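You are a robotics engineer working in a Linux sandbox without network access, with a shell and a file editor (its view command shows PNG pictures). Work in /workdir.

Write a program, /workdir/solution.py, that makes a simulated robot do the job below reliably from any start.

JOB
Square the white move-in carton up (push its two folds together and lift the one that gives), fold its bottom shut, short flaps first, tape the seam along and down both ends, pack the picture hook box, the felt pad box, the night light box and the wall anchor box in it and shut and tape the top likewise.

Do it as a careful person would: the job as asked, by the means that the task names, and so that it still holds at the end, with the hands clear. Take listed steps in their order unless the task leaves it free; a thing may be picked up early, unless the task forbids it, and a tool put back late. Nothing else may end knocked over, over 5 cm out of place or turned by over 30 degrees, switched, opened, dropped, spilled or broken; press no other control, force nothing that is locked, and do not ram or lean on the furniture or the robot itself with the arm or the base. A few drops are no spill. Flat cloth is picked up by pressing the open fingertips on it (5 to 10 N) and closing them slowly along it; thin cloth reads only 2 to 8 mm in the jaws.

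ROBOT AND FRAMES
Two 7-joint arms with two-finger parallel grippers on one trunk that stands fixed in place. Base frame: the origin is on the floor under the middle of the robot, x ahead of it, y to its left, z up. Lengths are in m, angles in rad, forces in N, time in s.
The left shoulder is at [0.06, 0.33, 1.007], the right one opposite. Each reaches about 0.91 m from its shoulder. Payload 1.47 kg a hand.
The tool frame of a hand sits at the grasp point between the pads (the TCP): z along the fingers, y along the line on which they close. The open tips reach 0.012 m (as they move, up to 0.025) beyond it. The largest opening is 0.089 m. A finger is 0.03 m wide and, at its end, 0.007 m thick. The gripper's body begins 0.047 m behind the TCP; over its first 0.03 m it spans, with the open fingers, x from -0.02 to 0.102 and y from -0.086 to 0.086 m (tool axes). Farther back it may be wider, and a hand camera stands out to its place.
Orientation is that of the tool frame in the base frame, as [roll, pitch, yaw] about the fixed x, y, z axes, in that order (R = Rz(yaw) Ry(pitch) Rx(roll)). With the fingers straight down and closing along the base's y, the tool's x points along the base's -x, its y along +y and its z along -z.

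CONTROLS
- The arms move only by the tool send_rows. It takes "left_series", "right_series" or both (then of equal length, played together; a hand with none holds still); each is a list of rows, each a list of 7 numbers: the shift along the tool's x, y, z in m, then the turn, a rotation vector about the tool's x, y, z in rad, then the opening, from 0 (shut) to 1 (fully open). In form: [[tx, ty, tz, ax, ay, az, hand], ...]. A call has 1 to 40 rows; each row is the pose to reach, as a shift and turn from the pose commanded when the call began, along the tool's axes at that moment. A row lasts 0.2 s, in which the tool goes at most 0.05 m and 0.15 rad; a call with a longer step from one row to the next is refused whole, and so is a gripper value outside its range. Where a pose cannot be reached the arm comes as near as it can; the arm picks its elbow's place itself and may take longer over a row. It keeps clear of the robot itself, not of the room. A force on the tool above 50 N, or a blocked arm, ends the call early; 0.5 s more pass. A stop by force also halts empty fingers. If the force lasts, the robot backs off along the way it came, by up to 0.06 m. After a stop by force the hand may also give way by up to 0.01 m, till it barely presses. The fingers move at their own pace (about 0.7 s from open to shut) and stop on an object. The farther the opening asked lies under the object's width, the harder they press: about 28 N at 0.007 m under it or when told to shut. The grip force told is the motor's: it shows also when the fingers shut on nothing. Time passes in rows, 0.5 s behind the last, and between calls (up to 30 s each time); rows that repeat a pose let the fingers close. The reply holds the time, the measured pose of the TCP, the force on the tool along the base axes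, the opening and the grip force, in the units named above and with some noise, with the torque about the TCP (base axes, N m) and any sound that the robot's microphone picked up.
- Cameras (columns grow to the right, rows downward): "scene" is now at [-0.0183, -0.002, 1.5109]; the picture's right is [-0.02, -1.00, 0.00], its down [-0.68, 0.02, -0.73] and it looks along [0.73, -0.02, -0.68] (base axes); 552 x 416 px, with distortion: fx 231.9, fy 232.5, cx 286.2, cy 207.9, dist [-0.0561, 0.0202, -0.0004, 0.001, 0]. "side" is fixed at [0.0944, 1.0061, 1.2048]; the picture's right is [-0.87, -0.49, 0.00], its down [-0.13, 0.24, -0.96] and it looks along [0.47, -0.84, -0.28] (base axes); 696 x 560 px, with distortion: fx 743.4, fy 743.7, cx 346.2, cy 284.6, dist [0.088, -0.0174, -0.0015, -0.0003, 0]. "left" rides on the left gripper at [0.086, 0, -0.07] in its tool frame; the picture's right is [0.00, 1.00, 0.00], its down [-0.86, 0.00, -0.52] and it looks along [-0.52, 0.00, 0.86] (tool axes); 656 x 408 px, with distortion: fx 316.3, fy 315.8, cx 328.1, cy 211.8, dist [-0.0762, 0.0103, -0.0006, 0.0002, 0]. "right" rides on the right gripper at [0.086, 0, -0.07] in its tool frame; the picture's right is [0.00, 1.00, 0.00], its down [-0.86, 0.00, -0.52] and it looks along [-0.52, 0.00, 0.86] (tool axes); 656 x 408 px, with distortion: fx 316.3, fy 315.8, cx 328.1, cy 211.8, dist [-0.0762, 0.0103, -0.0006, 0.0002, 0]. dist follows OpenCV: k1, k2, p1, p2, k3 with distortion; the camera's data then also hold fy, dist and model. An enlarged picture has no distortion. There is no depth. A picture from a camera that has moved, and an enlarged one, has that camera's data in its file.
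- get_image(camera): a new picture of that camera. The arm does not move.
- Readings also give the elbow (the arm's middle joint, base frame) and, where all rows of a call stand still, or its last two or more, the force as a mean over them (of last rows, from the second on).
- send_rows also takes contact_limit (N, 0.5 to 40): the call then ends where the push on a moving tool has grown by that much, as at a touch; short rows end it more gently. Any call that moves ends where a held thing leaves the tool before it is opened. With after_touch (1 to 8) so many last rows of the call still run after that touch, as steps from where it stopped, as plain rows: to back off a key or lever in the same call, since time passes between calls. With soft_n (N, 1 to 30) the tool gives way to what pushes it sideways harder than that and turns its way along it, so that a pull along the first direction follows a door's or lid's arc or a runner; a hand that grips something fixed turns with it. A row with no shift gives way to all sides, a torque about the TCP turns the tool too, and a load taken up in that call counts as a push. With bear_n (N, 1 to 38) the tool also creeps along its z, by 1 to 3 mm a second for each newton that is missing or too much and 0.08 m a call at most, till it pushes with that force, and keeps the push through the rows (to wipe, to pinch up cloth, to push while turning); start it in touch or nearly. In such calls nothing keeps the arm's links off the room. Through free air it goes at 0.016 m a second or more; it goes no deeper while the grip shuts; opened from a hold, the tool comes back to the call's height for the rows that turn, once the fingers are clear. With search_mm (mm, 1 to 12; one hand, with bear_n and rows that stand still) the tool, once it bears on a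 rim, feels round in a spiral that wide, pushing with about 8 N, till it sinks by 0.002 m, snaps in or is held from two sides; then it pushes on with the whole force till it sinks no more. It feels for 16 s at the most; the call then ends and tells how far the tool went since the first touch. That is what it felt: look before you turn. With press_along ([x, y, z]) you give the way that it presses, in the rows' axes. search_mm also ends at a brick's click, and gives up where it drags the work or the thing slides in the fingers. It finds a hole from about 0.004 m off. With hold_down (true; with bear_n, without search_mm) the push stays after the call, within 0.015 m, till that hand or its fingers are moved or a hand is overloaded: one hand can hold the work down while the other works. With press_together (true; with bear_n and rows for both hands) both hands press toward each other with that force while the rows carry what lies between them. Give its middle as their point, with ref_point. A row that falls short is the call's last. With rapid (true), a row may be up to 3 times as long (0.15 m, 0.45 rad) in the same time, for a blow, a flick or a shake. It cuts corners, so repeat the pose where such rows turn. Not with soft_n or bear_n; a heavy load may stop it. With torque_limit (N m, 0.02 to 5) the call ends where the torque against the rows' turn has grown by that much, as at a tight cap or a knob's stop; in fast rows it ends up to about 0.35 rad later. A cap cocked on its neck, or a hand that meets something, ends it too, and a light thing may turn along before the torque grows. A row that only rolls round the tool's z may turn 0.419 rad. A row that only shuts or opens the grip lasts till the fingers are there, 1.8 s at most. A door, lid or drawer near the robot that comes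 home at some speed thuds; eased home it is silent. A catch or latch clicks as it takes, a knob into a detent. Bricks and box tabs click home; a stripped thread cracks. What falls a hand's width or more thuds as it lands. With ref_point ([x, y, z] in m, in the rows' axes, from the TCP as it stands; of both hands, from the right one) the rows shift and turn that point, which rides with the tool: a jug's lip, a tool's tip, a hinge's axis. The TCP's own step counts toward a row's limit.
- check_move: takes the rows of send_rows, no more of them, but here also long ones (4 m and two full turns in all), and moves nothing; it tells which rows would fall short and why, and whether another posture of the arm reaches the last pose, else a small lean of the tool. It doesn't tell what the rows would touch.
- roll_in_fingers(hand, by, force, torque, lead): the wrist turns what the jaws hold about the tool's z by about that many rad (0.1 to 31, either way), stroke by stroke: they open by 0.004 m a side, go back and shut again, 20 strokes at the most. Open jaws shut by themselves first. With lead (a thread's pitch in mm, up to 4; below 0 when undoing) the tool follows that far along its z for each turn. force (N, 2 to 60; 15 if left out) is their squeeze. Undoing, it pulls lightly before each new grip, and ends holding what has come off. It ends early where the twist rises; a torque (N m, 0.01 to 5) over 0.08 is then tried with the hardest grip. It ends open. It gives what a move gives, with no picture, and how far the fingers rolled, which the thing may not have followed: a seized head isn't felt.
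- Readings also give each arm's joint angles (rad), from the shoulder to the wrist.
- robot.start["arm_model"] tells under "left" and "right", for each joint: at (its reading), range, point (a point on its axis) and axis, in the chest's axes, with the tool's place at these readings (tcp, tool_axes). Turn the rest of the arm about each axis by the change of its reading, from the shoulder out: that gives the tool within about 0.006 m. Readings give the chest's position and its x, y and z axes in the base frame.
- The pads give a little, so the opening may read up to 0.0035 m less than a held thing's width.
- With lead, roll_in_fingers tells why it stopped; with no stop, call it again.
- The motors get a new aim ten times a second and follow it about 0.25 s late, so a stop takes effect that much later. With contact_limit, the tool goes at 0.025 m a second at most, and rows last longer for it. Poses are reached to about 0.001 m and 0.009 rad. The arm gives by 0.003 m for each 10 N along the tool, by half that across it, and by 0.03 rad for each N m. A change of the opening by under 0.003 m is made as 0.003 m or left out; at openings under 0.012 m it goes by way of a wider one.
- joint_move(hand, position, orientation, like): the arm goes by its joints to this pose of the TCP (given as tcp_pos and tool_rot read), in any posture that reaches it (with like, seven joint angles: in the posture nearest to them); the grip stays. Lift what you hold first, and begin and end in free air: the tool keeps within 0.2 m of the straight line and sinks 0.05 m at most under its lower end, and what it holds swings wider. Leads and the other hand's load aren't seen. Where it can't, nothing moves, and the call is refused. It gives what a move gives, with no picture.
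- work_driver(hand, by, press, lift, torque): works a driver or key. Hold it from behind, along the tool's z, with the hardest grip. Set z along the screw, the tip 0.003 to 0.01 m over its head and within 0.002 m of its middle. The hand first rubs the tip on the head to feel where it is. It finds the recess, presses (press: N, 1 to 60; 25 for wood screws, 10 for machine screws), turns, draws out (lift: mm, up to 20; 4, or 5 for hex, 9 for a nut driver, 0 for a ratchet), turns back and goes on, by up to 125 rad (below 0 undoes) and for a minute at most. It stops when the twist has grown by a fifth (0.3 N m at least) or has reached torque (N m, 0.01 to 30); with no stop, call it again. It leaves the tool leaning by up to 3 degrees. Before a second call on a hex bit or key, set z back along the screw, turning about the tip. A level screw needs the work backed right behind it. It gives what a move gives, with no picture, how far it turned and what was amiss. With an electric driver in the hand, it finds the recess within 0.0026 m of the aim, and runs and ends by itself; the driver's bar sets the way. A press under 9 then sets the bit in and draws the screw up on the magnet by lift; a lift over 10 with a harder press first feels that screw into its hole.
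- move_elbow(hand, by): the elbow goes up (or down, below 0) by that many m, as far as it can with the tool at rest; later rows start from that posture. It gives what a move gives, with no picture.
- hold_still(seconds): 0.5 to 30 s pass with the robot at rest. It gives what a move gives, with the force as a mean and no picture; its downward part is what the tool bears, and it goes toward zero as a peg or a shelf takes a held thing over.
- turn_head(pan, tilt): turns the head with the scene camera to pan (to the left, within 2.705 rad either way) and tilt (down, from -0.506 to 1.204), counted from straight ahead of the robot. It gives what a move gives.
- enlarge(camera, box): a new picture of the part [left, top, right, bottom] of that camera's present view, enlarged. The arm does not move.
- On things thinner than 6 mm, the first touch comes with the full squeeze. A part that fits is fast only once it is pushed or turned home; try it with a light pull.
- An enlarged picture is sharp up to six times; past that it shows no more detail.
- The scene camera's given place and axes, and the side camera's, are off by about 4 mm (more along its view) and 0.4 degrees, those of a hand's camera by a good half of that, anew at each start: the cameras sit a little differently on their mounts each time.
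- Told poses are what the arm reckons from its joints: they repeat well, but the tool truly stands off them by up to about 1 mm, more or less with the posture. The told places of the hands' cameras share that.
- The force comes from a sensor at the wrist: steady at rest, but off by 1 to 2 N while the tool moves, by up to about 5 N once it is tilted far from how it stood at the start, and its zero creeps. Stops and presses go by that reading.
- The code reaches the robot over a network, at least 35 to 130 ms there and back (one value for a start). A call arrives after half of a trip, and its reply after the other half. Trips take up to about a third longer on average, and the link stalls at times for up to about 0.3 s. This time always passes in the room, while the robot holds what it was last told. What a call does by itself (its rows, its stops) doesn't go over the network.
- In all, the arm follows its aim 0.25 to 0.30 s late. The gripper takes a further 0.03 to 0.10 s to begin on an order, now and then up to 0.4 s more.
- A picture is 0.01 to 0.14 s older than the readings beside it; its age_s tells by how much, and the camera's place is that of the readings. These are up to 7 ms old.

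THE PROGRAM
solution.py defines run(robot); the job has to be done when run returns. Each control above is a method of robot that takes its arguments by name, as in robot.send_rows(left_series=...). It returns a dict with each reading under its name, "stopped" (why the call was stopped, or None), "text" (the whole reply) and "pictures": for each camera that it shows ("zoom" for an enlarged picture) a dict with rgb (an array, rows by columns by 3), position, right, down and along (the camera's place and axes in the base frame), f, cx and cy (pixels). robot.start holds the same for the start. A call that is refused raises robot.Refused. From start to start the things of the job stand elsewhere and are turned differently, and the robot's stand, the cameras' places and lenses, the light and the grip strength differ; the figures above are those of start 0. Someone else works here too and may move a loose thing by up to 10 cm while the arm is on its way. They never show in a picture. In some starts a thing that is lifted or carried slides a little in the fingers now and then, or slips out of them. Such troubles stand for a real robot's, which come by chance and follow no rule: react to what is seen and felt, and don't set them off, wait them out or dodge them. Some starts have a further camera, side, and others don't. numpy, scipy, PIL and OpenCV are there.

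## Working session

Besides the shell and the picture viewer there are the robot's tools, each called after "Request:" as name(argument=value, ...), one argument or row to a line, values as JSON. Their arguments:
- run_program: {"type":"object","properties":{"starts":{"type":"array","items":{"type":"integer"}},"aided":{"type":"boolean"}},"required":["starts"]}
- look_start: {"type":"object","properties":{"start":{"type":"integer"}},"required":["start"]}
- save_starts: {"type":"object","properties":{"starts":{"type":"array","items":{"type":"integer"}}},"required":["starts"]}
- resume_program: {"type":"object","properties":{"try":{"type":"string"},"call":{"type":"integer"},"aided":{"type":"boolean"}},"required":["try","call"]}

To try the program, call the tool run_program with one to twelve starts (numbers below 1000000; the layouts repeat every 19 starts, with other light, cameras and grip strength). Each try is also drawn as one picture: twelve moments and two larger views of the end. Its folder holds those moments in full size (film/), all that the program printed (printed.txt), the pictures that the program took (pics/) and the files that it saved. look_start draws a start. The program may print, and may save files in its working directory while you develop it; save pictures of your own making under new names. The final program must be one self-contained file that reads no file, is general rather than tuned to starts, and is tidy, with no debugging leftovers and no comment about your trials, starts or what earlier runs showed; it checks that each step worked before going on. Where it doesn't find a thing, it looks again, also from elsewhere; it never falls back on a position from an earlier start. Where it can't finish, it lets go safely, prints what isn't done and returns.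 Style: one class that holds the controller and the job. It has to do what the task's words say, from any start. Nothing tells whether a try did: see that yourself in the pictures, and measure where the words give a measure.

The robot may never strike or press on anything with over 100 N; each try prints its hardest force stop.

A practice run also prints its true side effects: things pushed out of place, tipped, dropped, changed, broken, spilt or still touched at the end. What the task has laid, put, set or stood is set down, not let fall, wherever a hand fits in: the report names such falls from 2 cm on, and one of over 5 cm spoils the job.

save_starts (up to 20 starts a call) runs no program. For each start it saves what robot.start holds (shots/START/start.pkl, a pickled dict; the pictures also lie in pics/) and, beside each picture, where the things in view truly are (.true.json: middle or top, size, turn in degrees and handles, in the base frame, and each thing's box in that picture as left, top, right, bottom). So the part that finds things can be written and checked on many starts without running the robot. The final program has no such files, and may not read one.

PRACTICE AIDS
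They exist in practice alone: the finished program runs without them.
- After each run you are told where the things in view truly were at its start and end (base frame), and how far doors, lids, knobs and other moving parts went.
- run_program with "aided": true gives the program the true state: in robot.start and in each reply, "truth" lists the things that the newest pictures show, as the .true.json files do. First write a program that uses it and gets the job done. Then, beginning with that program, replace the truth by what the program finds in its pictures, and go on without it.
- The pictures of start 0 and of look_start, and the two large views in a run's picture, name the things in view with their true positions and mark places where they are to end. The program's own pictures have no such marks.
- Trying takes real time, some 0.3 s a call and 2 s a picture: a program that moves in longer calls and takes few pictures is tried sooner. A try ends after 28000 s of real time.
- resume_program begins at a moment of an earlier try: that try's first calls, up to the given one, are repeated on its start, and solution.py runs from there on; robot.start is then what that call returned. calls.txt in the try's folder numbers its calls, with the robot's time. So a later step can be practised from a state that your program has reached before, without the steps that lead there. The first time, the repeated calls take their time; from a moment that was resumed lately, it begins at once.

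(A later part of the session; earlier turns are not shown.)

```bash
cd /workdir; cat runs/108_start167/log.txt | cut -c1-220 | head -150
```

```text
=== s00 call 0 t=0 carton None L0.5,-0.0,0.1,1.9,0.0,1.3,-2.6 R-1.1,-0.4,0.8,2.1,0.3,1.3,2.7
1 L0.400,0.491,1.069 F0.2,0.1,-0.2 R0.399,-0.573,1.068 F0.0,-0.1,-0.2 | pad=0.704,0.146,0.763/79/0 ligh=0.584,0.050,0.768/79/0 hook=0.682,0.032,0.766/79/0 anch=0.606,0.164,0.765/79/0
2 L0.380,0.640,1.079 F-0.3,0.2,-0.4 R0.380,-0.640,1.080 F-0.3,-0.1,-0.3 | 
3 L0.380,0.641,1.080 F0.1,0.1,-0.3 JOINTMOVE | 
4 | 
7 enlarge | C=0.709,-0.347,0.742/90/0
  fit 1 (0.7100,-0.2720,-92.0) -> (0.7115,-0.2710,-91.2) seen 0.95 0.2s
  fit 2 (0.7115,-0.2710,88.8) -> (0.7100,-0.2715,89.9) seen 1.00 0.2s
8 R0.660,-0.271,0.980 F0.2,-0.1,-0.9 | lw=2
  fit 3 (0.7100,-0.2715,89.9) -> (0.7152,-0.2641,89.6) seen 0.56 0.2s
  fit 4 (0.7100,-0.2715,89.9) -> (0.7135,-0.2732,89.9) seen 0.55 0.2s
  fit 5 (0.7100,-0.2715,89.9) -> (0.7109,-0.2698,89.6) seen 0.97 0.2s
  fit 6 (0.7100,-0.2715,89.9) -> (0.7100,-0.2698,89.6) seen 0.97 0.2s
  fit 7 (0.7100,-0.2715,89.9) -> (0.7091,-0.2715,89.6) seen 0.96 0.2s
  fit 8 (0.7100,-0.2715,89.9) -> (0.7065,-0.2662,89.9) seen 0.67 0.2s
  fit 9 (0.7100,-0.2715,89.9) -> (0.7047,-0.2754,89.8) seen 0.63 0.2s
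  fit 10 (0.7100,-0.2715,89.9) -> (0.7030,-0.2767,89.8) seen 0.56 0.2s
  fit 11 (0.7100,-0.2715,89.9) -> (0.7012,-0.2789,89.8) seen 0.53 0.2s
10 R0.380,-0.640,1.080 F-0.3,0.0,-0.3 | 
  fit 12 (0.7100,-0.2715,89.9) -> (0.7100,-0.2715,89.9) seen 1.00 0.2s
  sight [0.0009 0.0017 0.    ] [ 0.0003  0.0007  0.      0.0007 -0.0003  0.0008]
  fit 13 (0.7580,-0.6640,-6.0) -> (0.7531,-0.6610,0.9) seen 1.00 0.2s
=== x1 call 14 t=21 carton (0.7109,-0.2698,89.6) L-0.7,-0.1,-0.1,1.8,-0.0,1.4,-0.8 R-0.8,-0.1,0.0,1.8,0.0,1.4,-0.8
  fit 14 (0.7109,-0.2698,89.6) -> (0.7114,-0.2718,89.6) seen 0.92 0.2s
  fit 15 (0.7109,-0.2698,89.6) -> (0.6924,-0.2633,90.2) seen 0.64 0.4s
  fit 16 (0.7109,-0.2698,89.6) -> (0.7184,-0.2588,87.7) seen 0.39 0.2s
  fit 17 (0.7109,-0.2698,89.6) -> (0.7004,-0.2713,90.2) seen 0.48 0.2s
  fit 18 (0.7109,-0.2698,89.6) -> (0.7169,-0.2728,88.8) seen 0.38 0.2s
  fit 19 (0.7109,-0.2698,89.6) -> (0.7069,-0.2713,90.0) seen 0.38 0.2s
  fit 20 (0.7109,-0.2698,89.6) -> (0.7139,-0.2733,92.0) seen 0.36 0.2s
  fit 21 (0.7109,-0.2698,89.6) -> (0.7184,-0.2723,89.8) seen 0.47 0.2s
  fit 22 (0.7109,-0.2698,89.6) -> (0.7184,-0.2493,90.0) seen 0.41 0.2s
  fit 23 (0.7109,-0.2698,89.6) -> (0.7129,-0.2438,91.7) seen 0.41 0.2s
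  fit 24 (0.7109,-0.2698,89.6) -> (0.7184,-0.2623,90.0) seen 0.35 0.2s
  fit 25 (0.7109,-0.2698,89.6) -> (0.7159,-0.2833,88.9) seen 0.29 0.2s
  fit 26 (0.7109,-0.2698,89.6) -> (0.7174,-0.2623,88.6) seen 0.33 0.2s
  fit 27 (0.7109,-0.2698,89.6) -> (0.7089,-0.2433,88.6) seen 0.36 0.2s
  found 2 (0.7114,-0.2718,89.6) lw=2 
  fit 28 (0.7114,-0.2718,89.6) -> (0.7107,-0.2699,89.8) seen 1.00 0.3s
  spot (0.7107,-0.2699,89.8) -> (0.5507,-0.2399,89.8) room -0.006 foot -0.002 reach [ 0.215  0.16   0.017 -0.009  0.086  0.053]
17 R0.709,-0.244,0.860 F-0.1,-0.1,-0.7 | 
  fit 29 (0.7107,-0.2699,89.8) -> (0.7107,-0.2699,89.8) seen 0.98 0.2s
19 R0.710,-0.245,0.775 F0.2,0.0,-1.0 | 
20 R0.709,-0.245,0.767 F-0.7,0.2,-0.1 TOUCH | 
21 R0.709,-0.245,0.767 F1.3,0.7,-3.7 | 
22 R0.710,-0.245,0.767 F2.3,0.9,-5.5 | 
23 R0.709,-0.245,0.767 F2.1,0.8,-5.5 | 
24 R0.710,-0.244,0.767 F2.7,0.9,-6.8 | C=0.710,-0.347,0.742/90/0
25 R0.553,-0.215,0.767 F-3.4,0.5,-5.5 QR-0.2,0.4,0.4,2.2,-0.5,0.4,0.6 | C=0.571,-0.320,0.742/91/0
26 R0.548,-0.215,0.781 F-0.5,0.0,0.7 | C=0.570,-0.319,0.742/92/0
27 R0.378,-0.640,1.078 F-0.3,0.2,0.9 | 
  fit 30 (0.5507,-0.2399,89.8) -> (0.5689,-0.2417,91.6) seen 1.00 0.2s
  spot (0.5689,-0.2417,91.6) -> (0.5489,-0.2417,91.6) room -0.004 foot -0.006 reach [ 0.208  0.167  0.018 -0.01   0.091  0.046]
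29 R0.566,-0.216,0.860 F-0.3,0.2,0.8 | 
  fit 31 (0.5689,-0.2417,91.6) -> (0.5689,-0.2424,91.6) seen 0.94 0.2s
31 R0.567,-0.217,0.775 F-0.2,0.1,0.4 | 
32 R0.567,-0.217,0.767 F0.0,-0.1,-0.2 TOUCH | 
33 R0.567,-0.217,0.767 F1.7,0.2,-4.9 | 
34 R0.567,-0.217,0.767 F2.4,0.3,-6.0 | 
35 R0.550,-0.216,0.767 F-2.5,-0.5,-4.7 QR-0.2,0.4,0.4,2.2,-0.4,0.4,0.5 | 
36 R0.546,-0.216,0.784 F-0.1,-0.2,0.2 | 
37 R0.379,-0.639,1.081 F0.0,-0.4,-0.1 | 
38 enlarge | C=0.553,-0.318,0.742/92/0
  fit 32 (0.5489,-0.2417,91.6) -> (0.5520,-0.2405,91.6) seen 1.00 0.2s
  spot (0.5520,-0.2405,91.6) -> (0.5520,-0.2405,91.6) room -0.005 foot -0.003 reach [ 0.205  0.165  0.017 -0.011  0.089  0.044]
  note LIFT from 2 (0.5520,-0.2405,91.6)
39 L0.515,0.001,0.970 F0.0,-0.2,-0.5 R0.524,-0.468,0.971 F0.2,-0.1,0.5 | boar=0.644,0.098,0.744/79/0
40 L0.527,-0.057,0.950 F0.0,0.0,-0.2 R0.538,-0.453,0.936 F0.2,0.0,0.8 | 
  fit 33 (0.5520,-0.2405,91.6) -> (0.5520,-0.2411,91.6) seen 1.00 0.2s
42 L0.526,-0.057,0.788 F0.4,0.1,-0.7 R0.538,-0.453,0.774 F0.0,0.0,0.2 | 
43 R0.538,-0.454,0.765 F0.4,-0.1,-0.2 TOUCH | 
44 R0.538,-0.454,0.768 F0.3,0.0,0.2 | 
45 L0.527,-0.056,0.772 F0.0,-0.3,-0.1 TOUCH | 
46 L0.527,-0.056,0.775 F-0.3,-0.3,0.4 | 
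47 L0.528,-0.074,0.778 F0.6,-7.5,-0.7 w0.0512 R0.538,-0.437,0.766 F0.3,7.1,-0.2 | C=0.554,-0.316,0.742/92/0
48 L0.531,-0.087,0.842 F0.5,-14.1,-2.0 w0.0528 R0.538,-0.442,0.765 F-0.4,13.3,2.7 | C=0.554,-0.323,0.760/91/10
49 L0.530,-0.099,0.853 F0.7,-9.2,-3.3 w0.0516 R0.538,-0.439,0.765 F-0.4,8.7,1.7 | C=0.554,-0.317,0.742/91/0 lw=32
50 L0.531,-0.141,0.897 F1.4,-9.5,-9.0 w0.0516 R0.538,-0.444,0.775 F0.5,9.9,1.4 | C=0.554,-0.316,0.748/91/3 lw=60
!! Trouble: dev break at 62
  where attempt:1855 square_up:1094 lift_fold:2083 lift_fold:1132 play:1116 cut:2080
=== trouble50 call 50 t=88 carton (0.5520,-0.2405,91.6) L0.3,0.6,0.5,1.5,-0.1,0.8,0.8 R-0.6,0.5,0.2,2.0,0.4,0.9,-0.7
51 L0.531,-0.142,0.894 F0.3,-6.4,-4.6 R0.539,-0.437,0.777 F0.2,3.9,-3.2 | C=0.555,-0.322,0.742/92/0 lw=54
52 L0.528,-0.145,0.891 F-0.1,-0.4,0.3 R0.537,-0.436,0.834 F0.4,0.1,0.3 | C=0.554,-0.356,0.742/92/0 lw=17
53 L0.528,-0.146,0.891 F-0.2,-0.4,0.2 | 
54 L0.528,-0.146,0.951 F-0.2,0.0,0.4 | 
55 R0.380,-0.640,1.080 F-0.1,-0.3,0.0 | 
56 L0.405,0.509,1.076 F-0.3,0.0,1.1 | 
57 L0.380,0.640,1.079 F-0.1,-0.4,0.4 | 
  fit 34 (0.5520,-0.2405,91.6) -> (0.5490,-0.2250,91.8) seen 0.41 0.2s
  fit 35 (0.5520,-0.2405,91.6) -> (0.5625,-0.2655,91.8) seen 0.44 0.2s
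  fit 36 (0.5520,-0.2405,91.6) -> (0.5510,-0.2675,91.8) seen 0.51 0.4s
  fit 37 (0.5520,-0.2405,91.6) -> (0.5320,-0.2650,91.1) seen 0.64 0.2s
  fit 38 (0.5520,-0.2405,91.6) -> (0.5270,-0.2575,92.3) seen 0.54 0.4s
  fit 39 (0.5520,-0.2405,91.6) -> (0.5305,-0.2230,90.0) seen 0.38 0.3s
  fit 40 (0.5520,-0.2405,91.6) -> (0.5315,-0.2215,89.7) seen 0.35 0.2s
  fit 41 (0.5520,-0.2405,91.6) -> (0.5335,-0.2625,100.9) seen 0.35 0.2s
  fit 42 (0.5520,-0.2405,91.6) -> (0.5500,-0.2545,92.6) seen 0.33 0.2s
  fit 43 (0.5520,-0.2405,91.6) -> (0.5490,-0.2300,92.4) seen 0.28 0.3s
  fit 44 (0.5520,-0.2405,91.6) -> (0.5500,-0.2630,92.2) seen 0.23 0.3s
  fit 45 (0.5520,-0.2405,91.6) -> (0.5315,-0.2465,89.9) seen 0.27 0.2s
  fit 46 (0.5520,-0.2405,91.6) -> (0.5315,-0.2265,90.2) seen 0.27 0.3s
  fit 47 (0.5520,-0.2405,91.6) -> (0.5505,-0.2665,92.2) seen 0.32 0.2s
  fit 48 (0.5520,-0.2405,91.6) -> (0.5771,-0.2807,91.8) seen 0.47 0.4s
  fit 49 (0.5520,-0.2405,91.6) -> (0.5629,-0.2882,91.6) seen 0.75 0.4s
  fit 50 (0.5520,-0.2405,91.6) -> (0.5515,-0.2814,92.1) seen 0.98 0.4s
  fit 51 (0.5520,-0.2405,91.6) -> (0.5385,-0.2647,93.1) seen 0.75 0.4s
  fit 52 (0.5520,-0.2405,91.6) -> (0.5280,-0.2571,92.3) seen 0.55 0.3s
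  fit 53 (0.5520,-0.2405,91.6) -> (0.5168,-0.2812,91.8) seen 0.51 0.3s
  fit 54 (0.5520,-0.2405,91.6) -> (0.4856,-0.2009,94.6) seen 0.57 0.3s
  fit 55 (0.5520,-0.2405,91.6) -> (0.4727,-0.2068,92.3) seen 0.52 0.4s
  fit 56 (0.5520,-0.2405,91.6) -> (0.4601,-0.1858,91.3) seen 0.55 0.4s
  fit 57 (0.5520,-0.2405,91.6) -> (0.4529,-0.1651,91.6) seen 0.54 0.4s
  fit 58 (0.5520,-0.2405,91.6) -> (0.5770,-0.1430,91.5) seen 0.53 0.4s
  fit 59 (0.5520,-0.2405,91.6) -> (0.4464,-0.1207,89.7) seen 0.50 0.4s
  fit 60 (0.5520,-0.2405,91.6) -> (0.5758,-0.1403,92.0) seen 0.40 0.4s
  fit 61 (0.5520,-0.2405,91.6) -> (0.4606,-0.1496,92.5) seen 0.44 0.4s
  found 18 (0.5515,-0.2814,92.1) lw=16 
  note LIFT from 12 (0.5515,-0.2814,92.1)
60 L0.512,-0.040,0.987 F-0.3,-0.1,0.4 R0.526,-0.506,0.970 F0.3,0.0,0.3 | 
61 L0.525,-0.102,0.979 F-0.1,-0.1,0.5 R0.540,-0.494,0.935 F0.5,0.1,0.0 | 
62 L0.524,-0.102,0.817 F-0.2,-0.4,0.3 R0.539,-0.494,0.774 F0.5,0.1,0.2 | 
63 R0.540,-0.494,0.765 F-0.1,0.1,0.0 TOUCH | 
64 R0.539,-0.494,0.768 F-0.2,0.1,0.1 | 
65 L0.527,-0.120,0.804 F0.7,-4.5,-1.4 R0.539,-0.476,0.765 F-0.2,4.4,0.4 | C=0.554,-0.354,0.742/91/0
66 L0.527,-0.136,0.844 F0.3,-3.7,-1.1 R0.538,-0.474,0.765 F-0.3,3.5,0.9 | C=0.554,-0.352,0.742/92/0 lw=34
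67 L0.530,-0.221,0.909 F0.9,-3.5,-5.9 w0.0520 R0.539,-0.480,0.782 F0.0,2.8,3.3 | C=0.555,-0.349,0.754/91/6 lw=83
!! Trouble: dev break at 75
  where attempt:1855 square_up:1090 lift_fold:2083 lift_fold:1132 play:1116 cut:2080
=== trouble67 call 67 t=136 carton (0.5515,-0.2814,92.1) L0.5,0.8,0.4,1.2,-0.1,0.9,0.9 R-0.8,0.7,0.3,1.7,0.4,1.2,-0.8
68 L0.529,-0.219,0.904 F0.0,-2.0,-1.0 R0.539,-0.480,0.783 F0.0,1.9,0.4 stopped in row 1 (left hand): the held thing left the tool; the commanded pose is now the measured one | C=0.556,-0.350,0.742/92/0 lw=75
69 R0.539,-0.480,0.783 F0.5,2.0,0.4 | 
70 R0.539,-0.481,0.843 F0.1,0.2,0.2 | C=0.559,-0.415,0.742/92/0 lw=44
71 L0.529,-0.220,0.904 F-0.1,0.1,-0.1 | lw=26
72 L0.529,-0.219,0.965 F-0.1,0.2,-0.1 | 
73 R0.380,-0.640,1.081 F-0.1,-0.3,-0.3 | 
74 L0.404,0.497,1.076 F0.0,0.2,-0.2 | 
75 L0.379,0.640,1.079 F-0.1,0.0,0.1 | 
76 L0.380,0.640,1.080 F0.1,0.0,0.2 JOINTMOVE | 
  fit 62 (0.5515,-0.2814,92.1) -> (0.5305,-0.2714,90.2) seen 0.53 0.2s
  fit 63 (0.5515,-0.2814,92.1) -> (0.5310,-0.2609,90.1) seen 0.50 0.2s
  fit 64 (0.5515,-0.2814,92.1) -> (0.5685,-0.3084,87.4) seen 0.39 0.2s
  fit 65 (0.5515,-0.2814,92.1) -> (0.5555,-0.3054,92.0) seen 0.45 0.2s
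  fit 66 (0.5515,-0.2814,92.1) -> (0.5425,-0.3084,92.5) seen 0.49 0.2s
  fit 67 (0.5515,-0.2814,92.1) -> (0.5315,-0.2999,91.6) seen 0.59 0.2s
  fit 68 (0.5515,-0.2814,92.1) -> (0.5310,-0.2764,100.0) seen 0.43 0.2s
  fit 69 (0.5515,-0.2814,92.1) -> (0.5305,-0.2684,90.4) seen 0.47 0.2s
  fit 70 (0.5515,-0.2814,92.1) -> (0.5525,-0.3009,92.9) seen 0.30 0.2s
  fit 71 (0.5515,-0.2814,92.1) -> (0.5300,-0.2799,90.6) seen 0.33 0.2s
  fit 72 (0.5515,-0.2814,92.1) -> (0.5300,-0.2559,91.5) seen 0.29 0.2s
  fit 73 (0.5515,-0.2814,92.1) -> (0.5540,-0.3064,92.5) seen 0.23 0.2s
```

```bash
cd /workdir; grep -v '^  fit' runs/108_start167/log.txt | cut -c1-240 | sed -n '90,220p'
```

```text
89 L0.536,-0.290,0.912 F-0.8,-3.4,-7.3 w0.0520 R0.546,-0.546,0.790 F0.4,1.9,3.3 left hand out of reach, approached as far as the arm can: row 1 (row 1: the arm is stretched; short by 0.01 m and 0.0 rad) | 
90 L0.535,-0.291,0.912 F-0.9,-2.9,-7.2 w0.0520 R0.546,-0.548,0.791 F0.4,1.7,3.1 left hand out of reach, approached as far as the arm can: row 1 (row 1: the arm is stretched; short by 0.01 m and 0.0 rad) | C=0.559,-0.416,0.759/92/9
91 L0.535,-0.291,0.912 F-1.1,-3.2,-7.9 w0.0516 R0.546,-0.548,0.790 F0.7,1.5,3.3 left hand out of reach, approached as far as the arm can: row 1 (row 1: the arm is stretched; short by 0.009 m and 0.0 rad) | lw=86
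92 L0.534,-0.291,0.912 F-1.7,-3.3,-8.0 w0.0516 R0.546,-0.548,0.791 F0.7,1.9,2.8 left hand out of reach, approached as far as the arm can: row 1 (row 1: the arm is stretched; short by 0.01 m and 0.0 rad) | lw=87
93 L0.535,-0.292,0.912 F-0.9,-3.6,-8.6 w0.0516 R0.545,-0.548,0.791 F0.5,3.3,2.9 left hand out of reach, approached as far as the arm can: row 1 (row 1: the arm is stretched; short by 0.009 m and 0.0 rad) | C=0.558,-0.416,0.759/92/9
94 L0.534,-0.292,0.913 F-1.4,-3.6,-8.9 w0.0516 R0.545,-0.548,0.791 F0.1,3.5,2.4 left hand out of reach, approached as far as the arm can: row 1 (row 1: the arm is stretched; short by 0.009 m and 0.0 rad) | 
!! Trouble: left hand out of reach, approached as far as the arm can: row 1 (row 1: the arm is stretched; short by 0.009 m and 0.0 rad)
  where attempt:1855 square_up:1090 lift_fold:2083 lift_fold:1132 play:1116 cut:2078 move:626
=== trouble94 call 94 t=191 carton (0.5576,-0.3423,92.3) L0.8,1.2,0.4,0.4,-0.2,1.2,0.9 R-1.0,0.9,0.4,1.4,0.3,1.4,-0.8
95 L0.531,-0.292,0.905 F-0.3,-1.7,-1.0 R0.546,-0.548,0.791 F0.1,2.6,0.5 stopped in row 1 (left hand): the held thing left the tool; the commanded pose is now the measured one | C=0.558,-0.419,0.742/93/0 lw=77
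96 R0.546,-0.548,0.791 F0.0,2.3,0.4 | 
97 R0.545,-0.547,0.851 F0.3,0.6,0.0 | C=0.559,-0.469,0.742/93/0 lw=54
98 L0.531,-0.292,0.905 F-0.2,-0.1,-0.2 | lw=38
99 L0.513,-0.268,0.966 F-0.3,-0.3,0.0 | 
100 R0.380,-0.639,1.080 F-0.3,0.0,-0.2 | 
101 L0.402,0.488,1.077 F-0.1,0.2,0.1 | 
102 L0.380,0.639,1.081 F0.1,0.0,0.2 | 
103 L0.381,0.640,1.081 F0.0,0.0,0.1 JOINTMOVE | 
  found 42 (0.5516,-0.3821,93.8) lw=38 
  note LIFT from 36 (0.5516,-0.3821,93.8)
106 L0.505,-0.159,1.041 F-0.1,0.2,0.6 R0.532,-0.599,0.970 F-0.1,0.2,-0.1 | gun=0.720,-0.675,0.769/0/0
107 L0.516,-0.230,1.038 F0.0,-0.6,-0.4 R0.545,-0.595,0.934 F-0.4,0.7,0.6 | 
108 L0.520,-0.229,1.038 F0.0,0.0,-0.2 | 
109 L0.522,-0.231,0.875 F-0.5,0.2,0.0 R0.546,-0.596,0.774 F-0.1,0.6,-0.6 | 
110 R0.546,-0.595,0.765 F0.0,-0.5,0.2 TOUCH | 
111 R0.546,-0.594,0.768 F0.0,-0.6,0.4 | 
112 L0.523,-0.247,0.856 F0.5,-3.2,-2.4 R0.544,-0.576,0.765 F-0.4,3.6,0.9 | C=0.558,-0.452,0.742/92/0 lw=40
113 L0.523,-0.247,0.856 F0.7,-3.4,-2.5 R0.544,-0.575,0.765 F-0.5,3.6,1.1 | 
114 L0.527,-0.301,0.902 F0.3,-3.3,-4.7 w0.0512 R0.544,-0.579,0.779 F-0.3,2.8,2.7 left hand out of reach, approached as far as the arm can: row 9 (row 9: the arm is stretched; short by 0.008 m and 0.0 rad) | C=0.559,-0.449,0.752/92/5 lw=73
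115 L0.526,-0.302,0.902 F0.5,-3.5,-5.7 w0.0512 R0.544,-0.580,0.781 F0.3,2.3,3.0 left hand out of reach, approached as far as the arm can: row 1 (row 1: the arm is stretched; short by 0.008 m and 0.0 rad) | C=0.559,-0.449,0.753/92/6 lw=74
116 L0.526,-0.302,0.902 F0.2,-3.6,-6.0 w0.0512 R0.544,-0.580,0.781 F-0.1,3.1,3.2 left hand out of reach, approached as far as the arm can: row 1 (row 1: the arm is stretched; short by 0.008 m and 0.0 rad) | 
117 L0.526,-0.302,0.902 F0.6,-3.7,-5.6 w0.0512 R0.544,-0.580,0.781 F0.9,2.7,3.8 left hand out of reach, approached as far as the arm can: row 1 (row 1: the arm is stretched; short by 0.008 m and 0.0 rad) | 
118 L0.526,-0.302,0.903 F0.4,-4.2,-6.5 w0.0512 R0.545,-0.581,0.781 F0.5,2.8,3.4 left hand out of reach, approached as far as the arm can: row 1 (row 1: the arm is stretched; short by 0.008 m and 0.0 rad) | 
119 L0.526,-0.303,0.903 F0.3,-3.5,-6.1 w0.0512 R0.545,-0.581,0.782 F0.2,2.9,3.1 left hand out of reach, approached as far as the arm can: row 1 (row 1: the arm is stretched; short by 0.008 m and 0.0 rad) | C=0.559,-0.450,0.754/92/6 lw=75
120 L0.526,-0.303,0.903 F0.2,-3.9,-7.0 w0.0512 R0.545,-0.581,0.782 F-0.1,2.5,3.3 left hand out of reach, approached as far as the arm can: row 1 (row 1: the arm is stretched; short by 0.007 m and 0.0 rad) | C=0.559,-0.450,0.753/92/6 lw=74
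121 L0.525,-0.302,0.903 F-0.1,-3.9,-6.8 w0.0512 R0.545,-0.581,0.781 F-0.6,3.3,3.1 left hand out of reach, approached as far as the arm can: row 1 (row 1: the arm is stretched; short by 0.008 m and 0.0 rad) | 
122 L0.526,-0.303,0.903 F0.1,-4.3,-6.7 w0.0516 R0.545,-0.581,0.782 F-0.5,2.9,3.5 left hand out of reach, approached as far as the arm can: row 1 (row 1: the arm is stretched; short by 0.007 m and 0.0 rad) | C=0.559,-0.450,0.754/92/6
!! Trouble: left hand out of reach, approached as far as the arm can: row 1 (row 1: the arm is stretched; short by 0.007 m and 0.0 rad)
  where attempt:1855 square_up:1090 lift_fold:2083 lift_fold:1132 play:1116 cut:2078 move:626
=== trouble122 call 122 t=247 carton (0.5516,-0.3821,93.8) L0.8,1.2,0.5,0.4,-0.3,1.2,1.0 R-1.0,0.9,0.5,1.4,0.1,1.4,-0.7
123 L0.522,-0.302,0.895 F0.6,-1.7,-0.9 R0.545,-0.580,0.783 F-0.5,1.7,0.2 stopped in row 1 (left hand): the held thing left the tool; the commanded pose is now the measured one | C=0.560,-0.456,0.742/94/0 lw=65
124 R0.544,-0.582,0.783 F0.3,2.1,-0.4 | C=0.560,-0.456,0.742/93/0
125 R0.545,-0.581,0.842 F0.3,-0.3,0.6 | C=0.563,-0.482,0.742/94/0 lw=54
126 L0.522,-0.302,0.895 F0.1,0.0,0.1 | lw=38
127 L0.505,-0.278,0.954 F0.5,-0.6,0.4 | 
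128 R0.380,-0.640,1.081 F0.0,-1.0,0.4 | 
129 R0.380,-0.640,1.080 F-0.1,-0.8,0.2 JOINTMOVE | 
130 L0.402,0.486,1.077 F0.3,-0.2,0.3 | 
131 L0.380,0.640,1.080 F0.4,-0.7,0.6 | 
  found 42 (0.5536,-0.3946,95.5) lw=38 
  note LIFT from 36 (0.5536,-0.3946,95.5)
134 L0.505,-0.167,1.042 F0.5,-0.6,0.1 R0.540,-0.610,0.971 F0.1,-0.3,0.7 | 
135 L0.514,-0.238,1.038 F0.0,-0.5,-0.1 R0.554,-0.607,0.936 F0.1,-0.4,0.5 | 
136 L0.518,-0.245,0.876 F0.6,-0.3,0.0 R0.555,-0.606,0.775 F0.1,-0.4,0.5 | 
137 R0.555,-0.607,0.765 F0.4,-0.2,-0.2 TOUCH | 
138 R0.555,-0.607,0.767 F0.2,-0.2,0.2 | 
139 L0.521,-0.260,0.856 F0.3,-5.2,-3.7 R0.552,-0.589,0.765 F-1.4,4.5,1.1 | C=0.562,-0.465,0.742/94/0 lw=40
140 L0.521,-0.261,0.856 F0.4,-3.0,-2.3 R0.552,-0.589,0.765 F-0.4,4.3,-1.4 | 
141 L0.526,-0.304,0.897 F-0.3,-2.7,-3.5 R0.553,-0.591,0.776 F-0.2,1.7,2.2 left hand out of reach, approached as far as the arm can: row 8 (row 8: the arm is stretched; short by 0.009 m and 0.0 rad) | C=0.563,-0.461,0.749/94/4 lw=68
142 L0.526,-0.304,0.897 F-0.5,-2.5,-3.3 R0.552,-0.592,0.777 F-0.4,3.0,2.0 left hand out of reach, approached as far as the arm can: row 1 (row 1: the arm is stretched; short by 0.009 m and 0.0 rad) | C=0.563,-0.462,0.750/94/4
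143 L0.525,-0.305,0.897 F-0.2,-3.0,-3.9 R0.552,-0.592,0.778 F-0.3,2.8,2.3 left hand out of reach, approached as far as the arm can: row 1 (row 1: the arm is stretched; short by 0.008 m and 0.0 rad) | C=0.563,-0.462,0.751/94/5 lw=69
144 L0.525,-0.306,0.898 F-0.1,-3.6,-4.7 R0.553,-0.592,0.779 F-0.2,3.1,2.3 left hand out of reach, approached as far as the arm can: row 1 (row 1: the arm is stretched; short by 0.008 m and 0.0 rad) | 
145 L0.525,-0.306,0.898 F-0.3,-3.3,-4.5 w0.0508 R0.553,-0.592,0.779 F-0.4,3.1,2.4 left hand out of reach, approached as far as the arm can: row 1 (row 1: the arm is stretched; short by 0.008 m and 0.0 rad) | 
146 L0.524,-0.306,0.898 F-0.3,-3.5,-4.5 w0.0512 R0.553,-0.592,0.779 F-0.2,3.4,2.7 left hand out of reach, approached as far as the arm can: row 1 (row 1: the arm is stretched; short by 0.008 m and 0.0 rad) | C=0.563,-0.462,0.752/94/5 lw=70
147 L0.524,-0.307,0.898 F-0.4,-3.7,-5.4 w0.0512 R0.553,-0.592,0.779 F-0.4,3.5,2.7 left hand out of reach, approached as far as the arm can: row 1 (row 1: the arm is stretched; short by 0.008 m and 0.0 rad) | 
148 L0.524,-0.307,0.899 F-0.4,-3.8,-5.3 w0.0512 R0.553,-0.592,0.779 F-0.4,3.4,2.7 left hand out of reach, approached as far as the arm can: row 1 (row 1: the arm is stretched; short by 0.007 m and 0.0 rad) | 
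149 L0.523,-0.306,0.898 F-0.7,-3.7,-5.2 R0.552,-0.592,0.779 F-0.4,4.1,2.3 left hand out of reach, approached as far as the arm can: row 1 (row 1: the arm is stretched; short by 0.007 m and 0.0 rad) | C=0.562,-0.461,0.752/94/5
!! Trouble: left hand out of reach, approached as far as the arm can: row 1 (row 1: the arm is stretched; short by 0.007 m and 0.0 rad)
  where attempt:1855 square_up:1090 lift_fold:2083 lift_fold:1132 play:1116 cut:2078 move:626
=== trouble149 call 149 t=303 carton (0.5536,-0.3946,95.5) L0.8,1.3,0.5,0.3,-0.3,1.2,1.0 R-0.8,0.9,0.2,1.3,0.3,1.4,-0.9
150 L0.520,-0.307,0.893 F0.1,-1.4,-0.3 R0.553,-0.591,0.780 F-0.5,2.0,-0.1 stopped in row 1 (left hand): the held thing left the tool; the commanded pose is now the measured one | C=0.563,-0.464,0.742/95/0 lw=63
151 R0.553,-0.592,0.779 F-0.5,1.9,-0.3 | C=0.562,-0.464,0.742/95/0
152 R0.552,-0.592,0.839 F0.3,-0.1,0.3 | C=0.566,-0.483,0.742/96/0 lw=56
153 L0.520,-0.307,0.893 F0.0,-0.6,0.1 | lw=51
154 L0.503,-0.283,0.953 F0.0,-0.2,0.3 | lw=38
155 R0.379,-0.640,1.080 F-0.2,-0.5,-0.2 | 
156 L0.400,0.487,1.077 F-0.6,-0.7,0.0 | 
157 L0.380,0.640,1.080 F0.0,-0.2,0.2 | 
  found 42 (0.5541,-0.3971,97.1) lw=38 
  note LIFT from 36 (0.5541,-0.3971,97.1)
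159 L0.502,-0.170,1.040 F-0.9,-0.5,0.1 R0.546,-0.613,0.970 F0.1,-0.2,-0.2 | 
160 L0.510,-0.241,1.037 F0.2,-0.4,-0.2 R0.561,-0.610,0.935 F-0.1,0.0,-0.1 | 
161 L0.514,-0.248,0.874 F-0.1,-0.3,0.4 R0.561,-0.610,0.773 F0.1,-0.1,-0.2 | 
162 R0.561,-0.610,0.765 F0.1,0.0,0.0 TOUCH | 
163 R0.561,-0.610,0.768 F0.0,0.1,0.2 | 
164 L0.520,-0.261,0.859 F2.0,-8.7,-6.7 w0.0516 R0.558,-0.596,0.766 F-1.3,8.2,0.5 | C=0.565,-0.472,0.742/95/0 lw=36
165 L0.520,-0.261,0.858 F1.8,-8.8,-6.6 w0.0516 R0.558,-0.596,0.766 F-1.3,8.1,0.5 | 
166 L0.523,-0.303,0.900 F0.9,-6.1,-8.9 w0.0512 R0.559,-0.598,0.778 F-1.6,7.4,0.4 left hand out of reach, approached as far as the arm can: row 8 (row 8: the arm is stretched; short by 0.009 m and 0.0 rad) | C=0.565,-0.468,0.750/95/5 lw=66
!! Trouble: left hand out of reach, approached as far as the arm can: row 8 (row 8: the arm is stretched; short by 0.009 m and 0.0 rad)
  where attempt:1855 square_up:1090 lift_fold:2083 lift_fold:1132 play:1116 cut:2081 move:626
=== trouble166 call 166 t=342 carton (0.5541,-0.3971,97.1) L0.8,1.3,0.5,0.4,-0.3,1.2,1.1 R-0.8,0.9,0.2,1.4,0.2,1.3,-0.8
167 L0.522,-0.306,0.893 F0.2,-0.9,-0.5 R0.558,-0.594,0.778 F-0.1,1.8,-0.1 | C=0.565,-0.466,0.742/96/0 lw=62
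168 R0.558,-0.593,0.837 F-0.1,-0.2,0.6 | C=0.569,-0.482,0.742/97/0 lw=56
169 L0.522,-0.307,0.893 F0.0,0.1,-0.4 | lw=38
170 L0.504,-0.282,0.953 F-0.1,0.4,-0.6 | 
171 R0.380,-0.638,1.080 F-0.1,-0.5,0.1 | 
172 L0.399,0.484,1.066 F-0.2,0.6,-0.1 | 
173 L0.378,0.637,1.069 F-0.1,0.4,-0.1 | 
174 L0.380,0.639,1.079 F0.1,0.0,-0.3 | 
175 L0.380,0.639,1.080 F-0.3,0.1,-0.2 JOINTMOVE | 
File "solution.py", line 2085, in ajar File "solution.py", line 1855, in attempt File "solution.py", line 1090, in square_up File "solution.py", line 2083, in lift_fold File "solution.py", line 1132, in lift_fold File "solution.py", line 11
=== fail call 175 t=361 carton (0.5541,-0.3971,97.1) L-0.7,-0.1,-0.0,1.8,-0.0,1.4,-0.8 R-0.9,-0.1,0.1,1.8,0.0,1.4,-0.8
```

```bash
cd /workdir; sed -n 1,215p src/d_job.py
```

```text
    # Squaring the carton up

    def survey(self):
        self.park(*HANDS, height=1.0)
        self.call("turn_head", pan=-0.12, tilt=0.87)
        self.look_around()
        self.carton = self.calibrate(self.find_flat())
        self.gun = self.find_gun()
        self.gun_hold = upright_hold(self.gun)
        self.map_table(self.carton)

    def calibrate(self, flat):
        """Correct the scene camera by the hand camera's nearer view of the flat carton."""
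        for _ in range(3):
            self.travel({"right": Pose(point(flat, z=0.98) - 0.05 * AHEAD, leaning(-AHEAD, 20, AHEAD), OPEN)}, 1.0)
            picture = self.picture("get_image", camera="right")
            near, seen = max((fit_edges(magnified(picture, scale), FLAT_EDGES, flat, 0.035, 4)
                              for scale in LENS_DOUBT), key=lambda fit: fit[1])
            self.park("right", height=1.0)
            before, flat = flat, self.fit_flat(flat)
            if seen > 0.6 and apart(flat, before) < 0.004:
                self.correct_sight(point(flat, z=FLAT_TOP), point(near, z=FLAT_TOP))
                return near
        raise Trouble("the cameras do not agree on the flat carton")

    def hover(self, stances, height, find):
        """Look at the carton, bring the hands to their stances over it and see that it is still there."""
        before, loaded = None, {hand: self.aim[hand] for hand in HANDS if self.held[hand]}
        for _ in range(4):
            self.park(*(hand for hand in HANDS if hand not in loaded), height=height)
            place = find()
            self.travel(stances(place), height)
            if self.stays_put() or (before and apart(before, place) < 0.004):
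                return place
            before = place
            if loaded:
                self.travel(loaded, height)
        raise Trouble("the carton does not stay in its place")

    @staticmethod
    def squaring_hands(flat):
        """The hand that stops the one fold and the hand that lifts the other."""
        return HANDS if sin(flat.yaw) < 0 else HANDS[::-1]

    @staticmethod
    def stopping(flat, angle, squeeze):
        """Shut fingers against the fold that stays down; they lean away as the wall comes up."""
        way = heading(flat.yaw)
        lean, rise = np.interp(angle, [45, 75, 100], [15, 42, 50]), np.interp(angle, [45, 80, 100], [0, 0.032, 0.045])
        edge = point(flat, -FLAT[0] / 2, z=TABLE + CARD + rise) - 0.02 * crosswise(flat)
        edge += way * (squeeze + rise * math.tan(math.radians(90 - max(angle, 45))))
        return tips_at(edge - 0.007 * (way * cos(lean) + UP * sin(lean)), leaning(-way, lean, crosswise(flat)))

    @staticmethod
    def lifting(flat, angle, squeeze):
        """Open fingers astride the fold that gives, on its arc."""
        way, gap, lean = heading(flat.yaw), 0.05, 20
        fold = point(flat, (LENGTH - WIDTH) / 2 + WIDTH * cos(angle), z=TABLE + CARD + WIDTH * sin(angle))
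        drop = np.interp(angle, [25, 70, 85, 100], [-0.0008, 0.0135, 0.0135, 0.017])
        slope = min(sin(lean) / cos(lean), cos(angle) / sin(angle))
        edge = fold - 0.02 * crosswise(flat) - UP * drop + way * (CARD * sin(angle) - max(drop, 0.0) * slope)
        edge -= squeeze * (way * cos(min(angle, 45)) + UP * sin(min(angle, 45)) * (angle > 10))
        return tips_at(edge - (way * cos(lean) - UP * sin(lean)) * gap / 2, leaning(way, lean, crosswise(flat)), gap)

    @staticmethod
    def dragging(flat, height):
        """Both open fingertips over the level part of the top layer, so that they hold its turn."""
        return tips_at(point(flat, 0.025, z=FLAT_TOP + height), leaning(-crosswise(flat), 8, crosswise(flat)), OPEN)

    def flat_spot(self, flat):
        """Where the flat carton leaves room for a hand at each fold."""
        stop, lifter = self.squaring_hands(flat)
        body = patch(-FLAT[0] / 2, FLAT[0] / 2, -FLAT[1] / 2, FLAT[1] / 2)
        near = 0.02 * np.sign(sin(flat.yaw))
        zones = np.vstack([body, patch(-FLAT[0] / 2 - 0.04, -FLAT[0] / 2, -FLAT[1] / 2, FLAT[1] / 2),
                           patch(FLAT[0] / 2, FLAT[0] / 2 + 0.065, near - 0.02, near + 0.02)])

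        def poses(place):
            return [(stop, self.stopping(place, 2, -0.015)), (lifter, self.lifting(place, 2, -0.015)),
                    (lifter, self.lifting(place, 110, 0.0)), (lifter, self.lifting(place, 133, 0.0)),
                    *self.clamp(self.lying(place), LENGTH, TABLE + 0.1, 60 if stop == "left" else -30).items()]

        foot = patch(-FLAT[0] / 2 - 0.02, 0.1, -0.05, 0.05)
        return self.best_spot(flat, [flat.yaw], zones, foot, poses, body)

    def make_room(self):
        """Press on the flat carton and slide it clear of its neighbours."""
        for near_enough in (0.012, 0.012, 0.022, 0.022, 0.032):
            spot = self.flat_spot(self.carton)
            if apart(self.carton, spot) < near_enough:
                return
            self.travel({"right": self.dragging(self.carton, 0.1)}, 0.95)
            flat = self.fit_flat(self.carton)
            if apart(flat, self.carton) < 0.02:
                self.go("right", self.dragging(flat, 0.015))
                self.tare("right")
                if not self.touch("right", -0.03 * UP):
                    raise Trouble("the flat carton is not under the hand")
                self.hold_down("right", 7.0, give=0.0004)
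                self.nudge("right", point(spot) - point(flat))
                self.nudge("right", 0.02 * UP)
                flat = flat._replace(x=spot.x, y=spot.y)
            self.park("right", height=0.95)
            self.carton = self.fit_flat(flat)
        raise Trouble("the flat carton does not slide clear")

    def square_up(self):
        """Square the carton, and again from where it has sunk to if it does not stay up."""
        for _ in range(4):
            angle = self.find_tube()
            if angle > 75:
                self.bottom_near = self.squaring_hands(self.carton)[0] == "left"
                return
            if angle > 10:
                self.lift_fold(self.carton, angle - 6)      # Fingers that come too high would miss the fold.
            else:
                self.carton = self.fit_flat(self.carton)
                self.make_room()
                self.lift_fold(self.carton, 2)
        raise Trouble("the carton does not stay square")

    def lift_fold(self, flat, start):
        """Push the folds together, lift the one that gives and bend the creases past square."""
        stop, lifter = self.squaring_hands(flat)
        way = heading(flat.yaw)
        stances = {stop: self.stopping(flat, 2, -0.014), lifter: self.lifting(flat, start, -0.014)}
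        self.travel({hand: shifted(pose, 0.17 * UP) for hand, pose in stances.items()}, 0.96)
        if start == 2 and apart(self.fit_flat(flat), flat) > 0.008:
            raise Trouble("the flat carton has been moved")
        self.move({hand: [shifted(pose, 0.008 * UP)] for hand, pose in stances.items()})
        self.tare(*HANDS)
        errors = dict.fromkeys(HANDS, 0.0)
        for hand in stances if start == 2 else [stop]:
            self.touch(hand, -0.022 * UP)
            error = self.pose(hand).at[2] - touching(TABLE * UP, UP, *stances[hand][1:]).at[2]
            errors[hand] = UP * error * (abs(error) < 0.003)
            self.nudge(hand, 0.003 * UP)

        def play(steps, speed):
            """Steps are the lifter's angle, the stop's angle and the squeeze; returns the push on the fold."""
            self.move({stop: [shifted(self.stopping(flat, at, squeeze), errors[stop]) for _, at, squeeze in steps],
                       lifter: [shifted(self.lifting(flat, at, squeeze), errors[lifter]) for at, _, squeeze in steps]},
                      speed)
            return -self.force(lifter) @ way

        angle = max(start, 30)
        play([(start, start, squeeze) for squeeze in (-0.014, 0.0, 0.007)], SLOW)
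        push = play([(at, at, 0.007) for at in np.linspace(start, angle, 15)], EASY)
        while start == 2:       # It rises as one plate, under a growing, shallow push, until its creases give.
            angle += 5
            before, push = push, play([(angle, min(angle, 45), 0.007)], EASY)
            if push < before + 0.8 or self.force(lifter) @ UP < -0.4 * push:
                break
            if push > 32 or angle > 55:
                play([(at, min(at, 45), 0.007) for at in np.linspace(angle, 2, 15)] + [(2, 2, -0.014)], EASY)
                raise Trouble("the fold does not give")
        play([(at, at, np.interp(at, [angle, angle + 15], [0.007, 0.0])) for at in np.linspace(angle, 103, 18)], EASY)
        arc = [within_reach(lifter, self.lifting(flat, at, 0.0), 0.005) for at in (96, 106, 111, 118, 125, 131, 135)]
        retreat = [self.aim[stop]]
        while len(retreat) < len(arc):
            retreat.append(within_reach(stop, shifted(retreat[-1], (UP - way) * 0.04)))
        self.move({stop: retreat[1:], lifter: arc[1:]}, EASY)
        self.wait(12)
        self.go(lifter, *arc[::-1], shifted(self.lifting(flat, 88, -0.01), 0.04 * UP), speed=EASY)
        self.nudge(lifter, 0.06 * UP + 0.12 * way, FAST)

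    # Turning it over

    @staticmethod
    def lying(flat, angle=90):
        """The middle of the squared carton, with its yaw from left to right."""
        return Place(*point(flat, (cos(angle) - 1) * WIDTH / 2)[:2], wrap(flat.yaw + 90, 180) - 90)

    @staticmethod
    def clamp(place, span, z, pitch, squeeze=0.0):
        """The hands on two opposite walls: the left is a pivot, the right's two fingers do the turning."""
        way = heading(place.yaw)
        wrist = UP * cos(pitch) - heading(place.yaw + 90) * sin(pitch)
        pivot, turner = leaning(-way, 28, -way), frame(-way * sin(26) - wrist * cos(26), way)
        middle, half = point(place, z=z), (span + 2 * CARD) / 2 - squeeze
        return {"left": tips_at(middle - way * half + 0.012 * pivot[:, 0], pivot),
                "right": tips_at(middle + way * half + 0.012 * turner[:, 0], turner, 0.06)}

    def roll(self, find, end, span, heights, pitches):
        """Clamp the carton between the hands, lift it, give it a quarter turn and set it down."""
        def play(steps, speed):
            poses = [self.clamp(place, span, z, pitch, squeeze) for place, z, pitch, squeeze in steps]
            self.move({hand: [pose[hand] for pose in poses] for hand in HANDS}, speed)

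        def clamped():
            return min(abs(self.force(hand) @ heading(start.yaw)) for hand in HANDS) > 4.0

        (low, high, rest), (first, last) = heights, pitches
        start = self.hover(lambda place: self.clamp(place, span, low + 0.17, np.clip(first, 0, 45), -0.035),
                           low + 0.19, find)
        astride = self.clamp(start, span, low + 0.1, first, -0.03)
        self.move({hand: [within_reach(hand, astride[hand])] for hand in HANDS})
        play([(start, low, first, -0.025)], FAST)
        self.tare(*HANDS)
        play([(start, low, first, 0.008)], 0.006)
        if not clamped():
            raise Trouble("the carton is not between the hands")
        play([(start, high, first, 0.008)] + [(between(start, end, share), high, first + (last - first) * share, 0.008)
                                              for share in np.linspace(0, 1, 10)[1:]], 0.02)
        if not clamped():
            raise Trouble("the carton has left the hands")
        play([(end, rest + 0.01, last, 0.008)], EASY)
        play([(end, rest, last, 0.008), (end, rest, last, -0.004), (end, rest, last, -0.025)], SLOW)
        above = self.clamp(end, span, rest + 0.17, np.clip(last, 0, 45), -0.04)
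        self.move({hand: [shifted(self.aim[hand], 0.03 * UP), within_reach(hand, above[hand])] for hand in HANDS})

    def taping_needs(self, place, middle):
        """The poses of the taping that stretch and fold the arms the most."""
        top = middle + HEIGHT / 2
```

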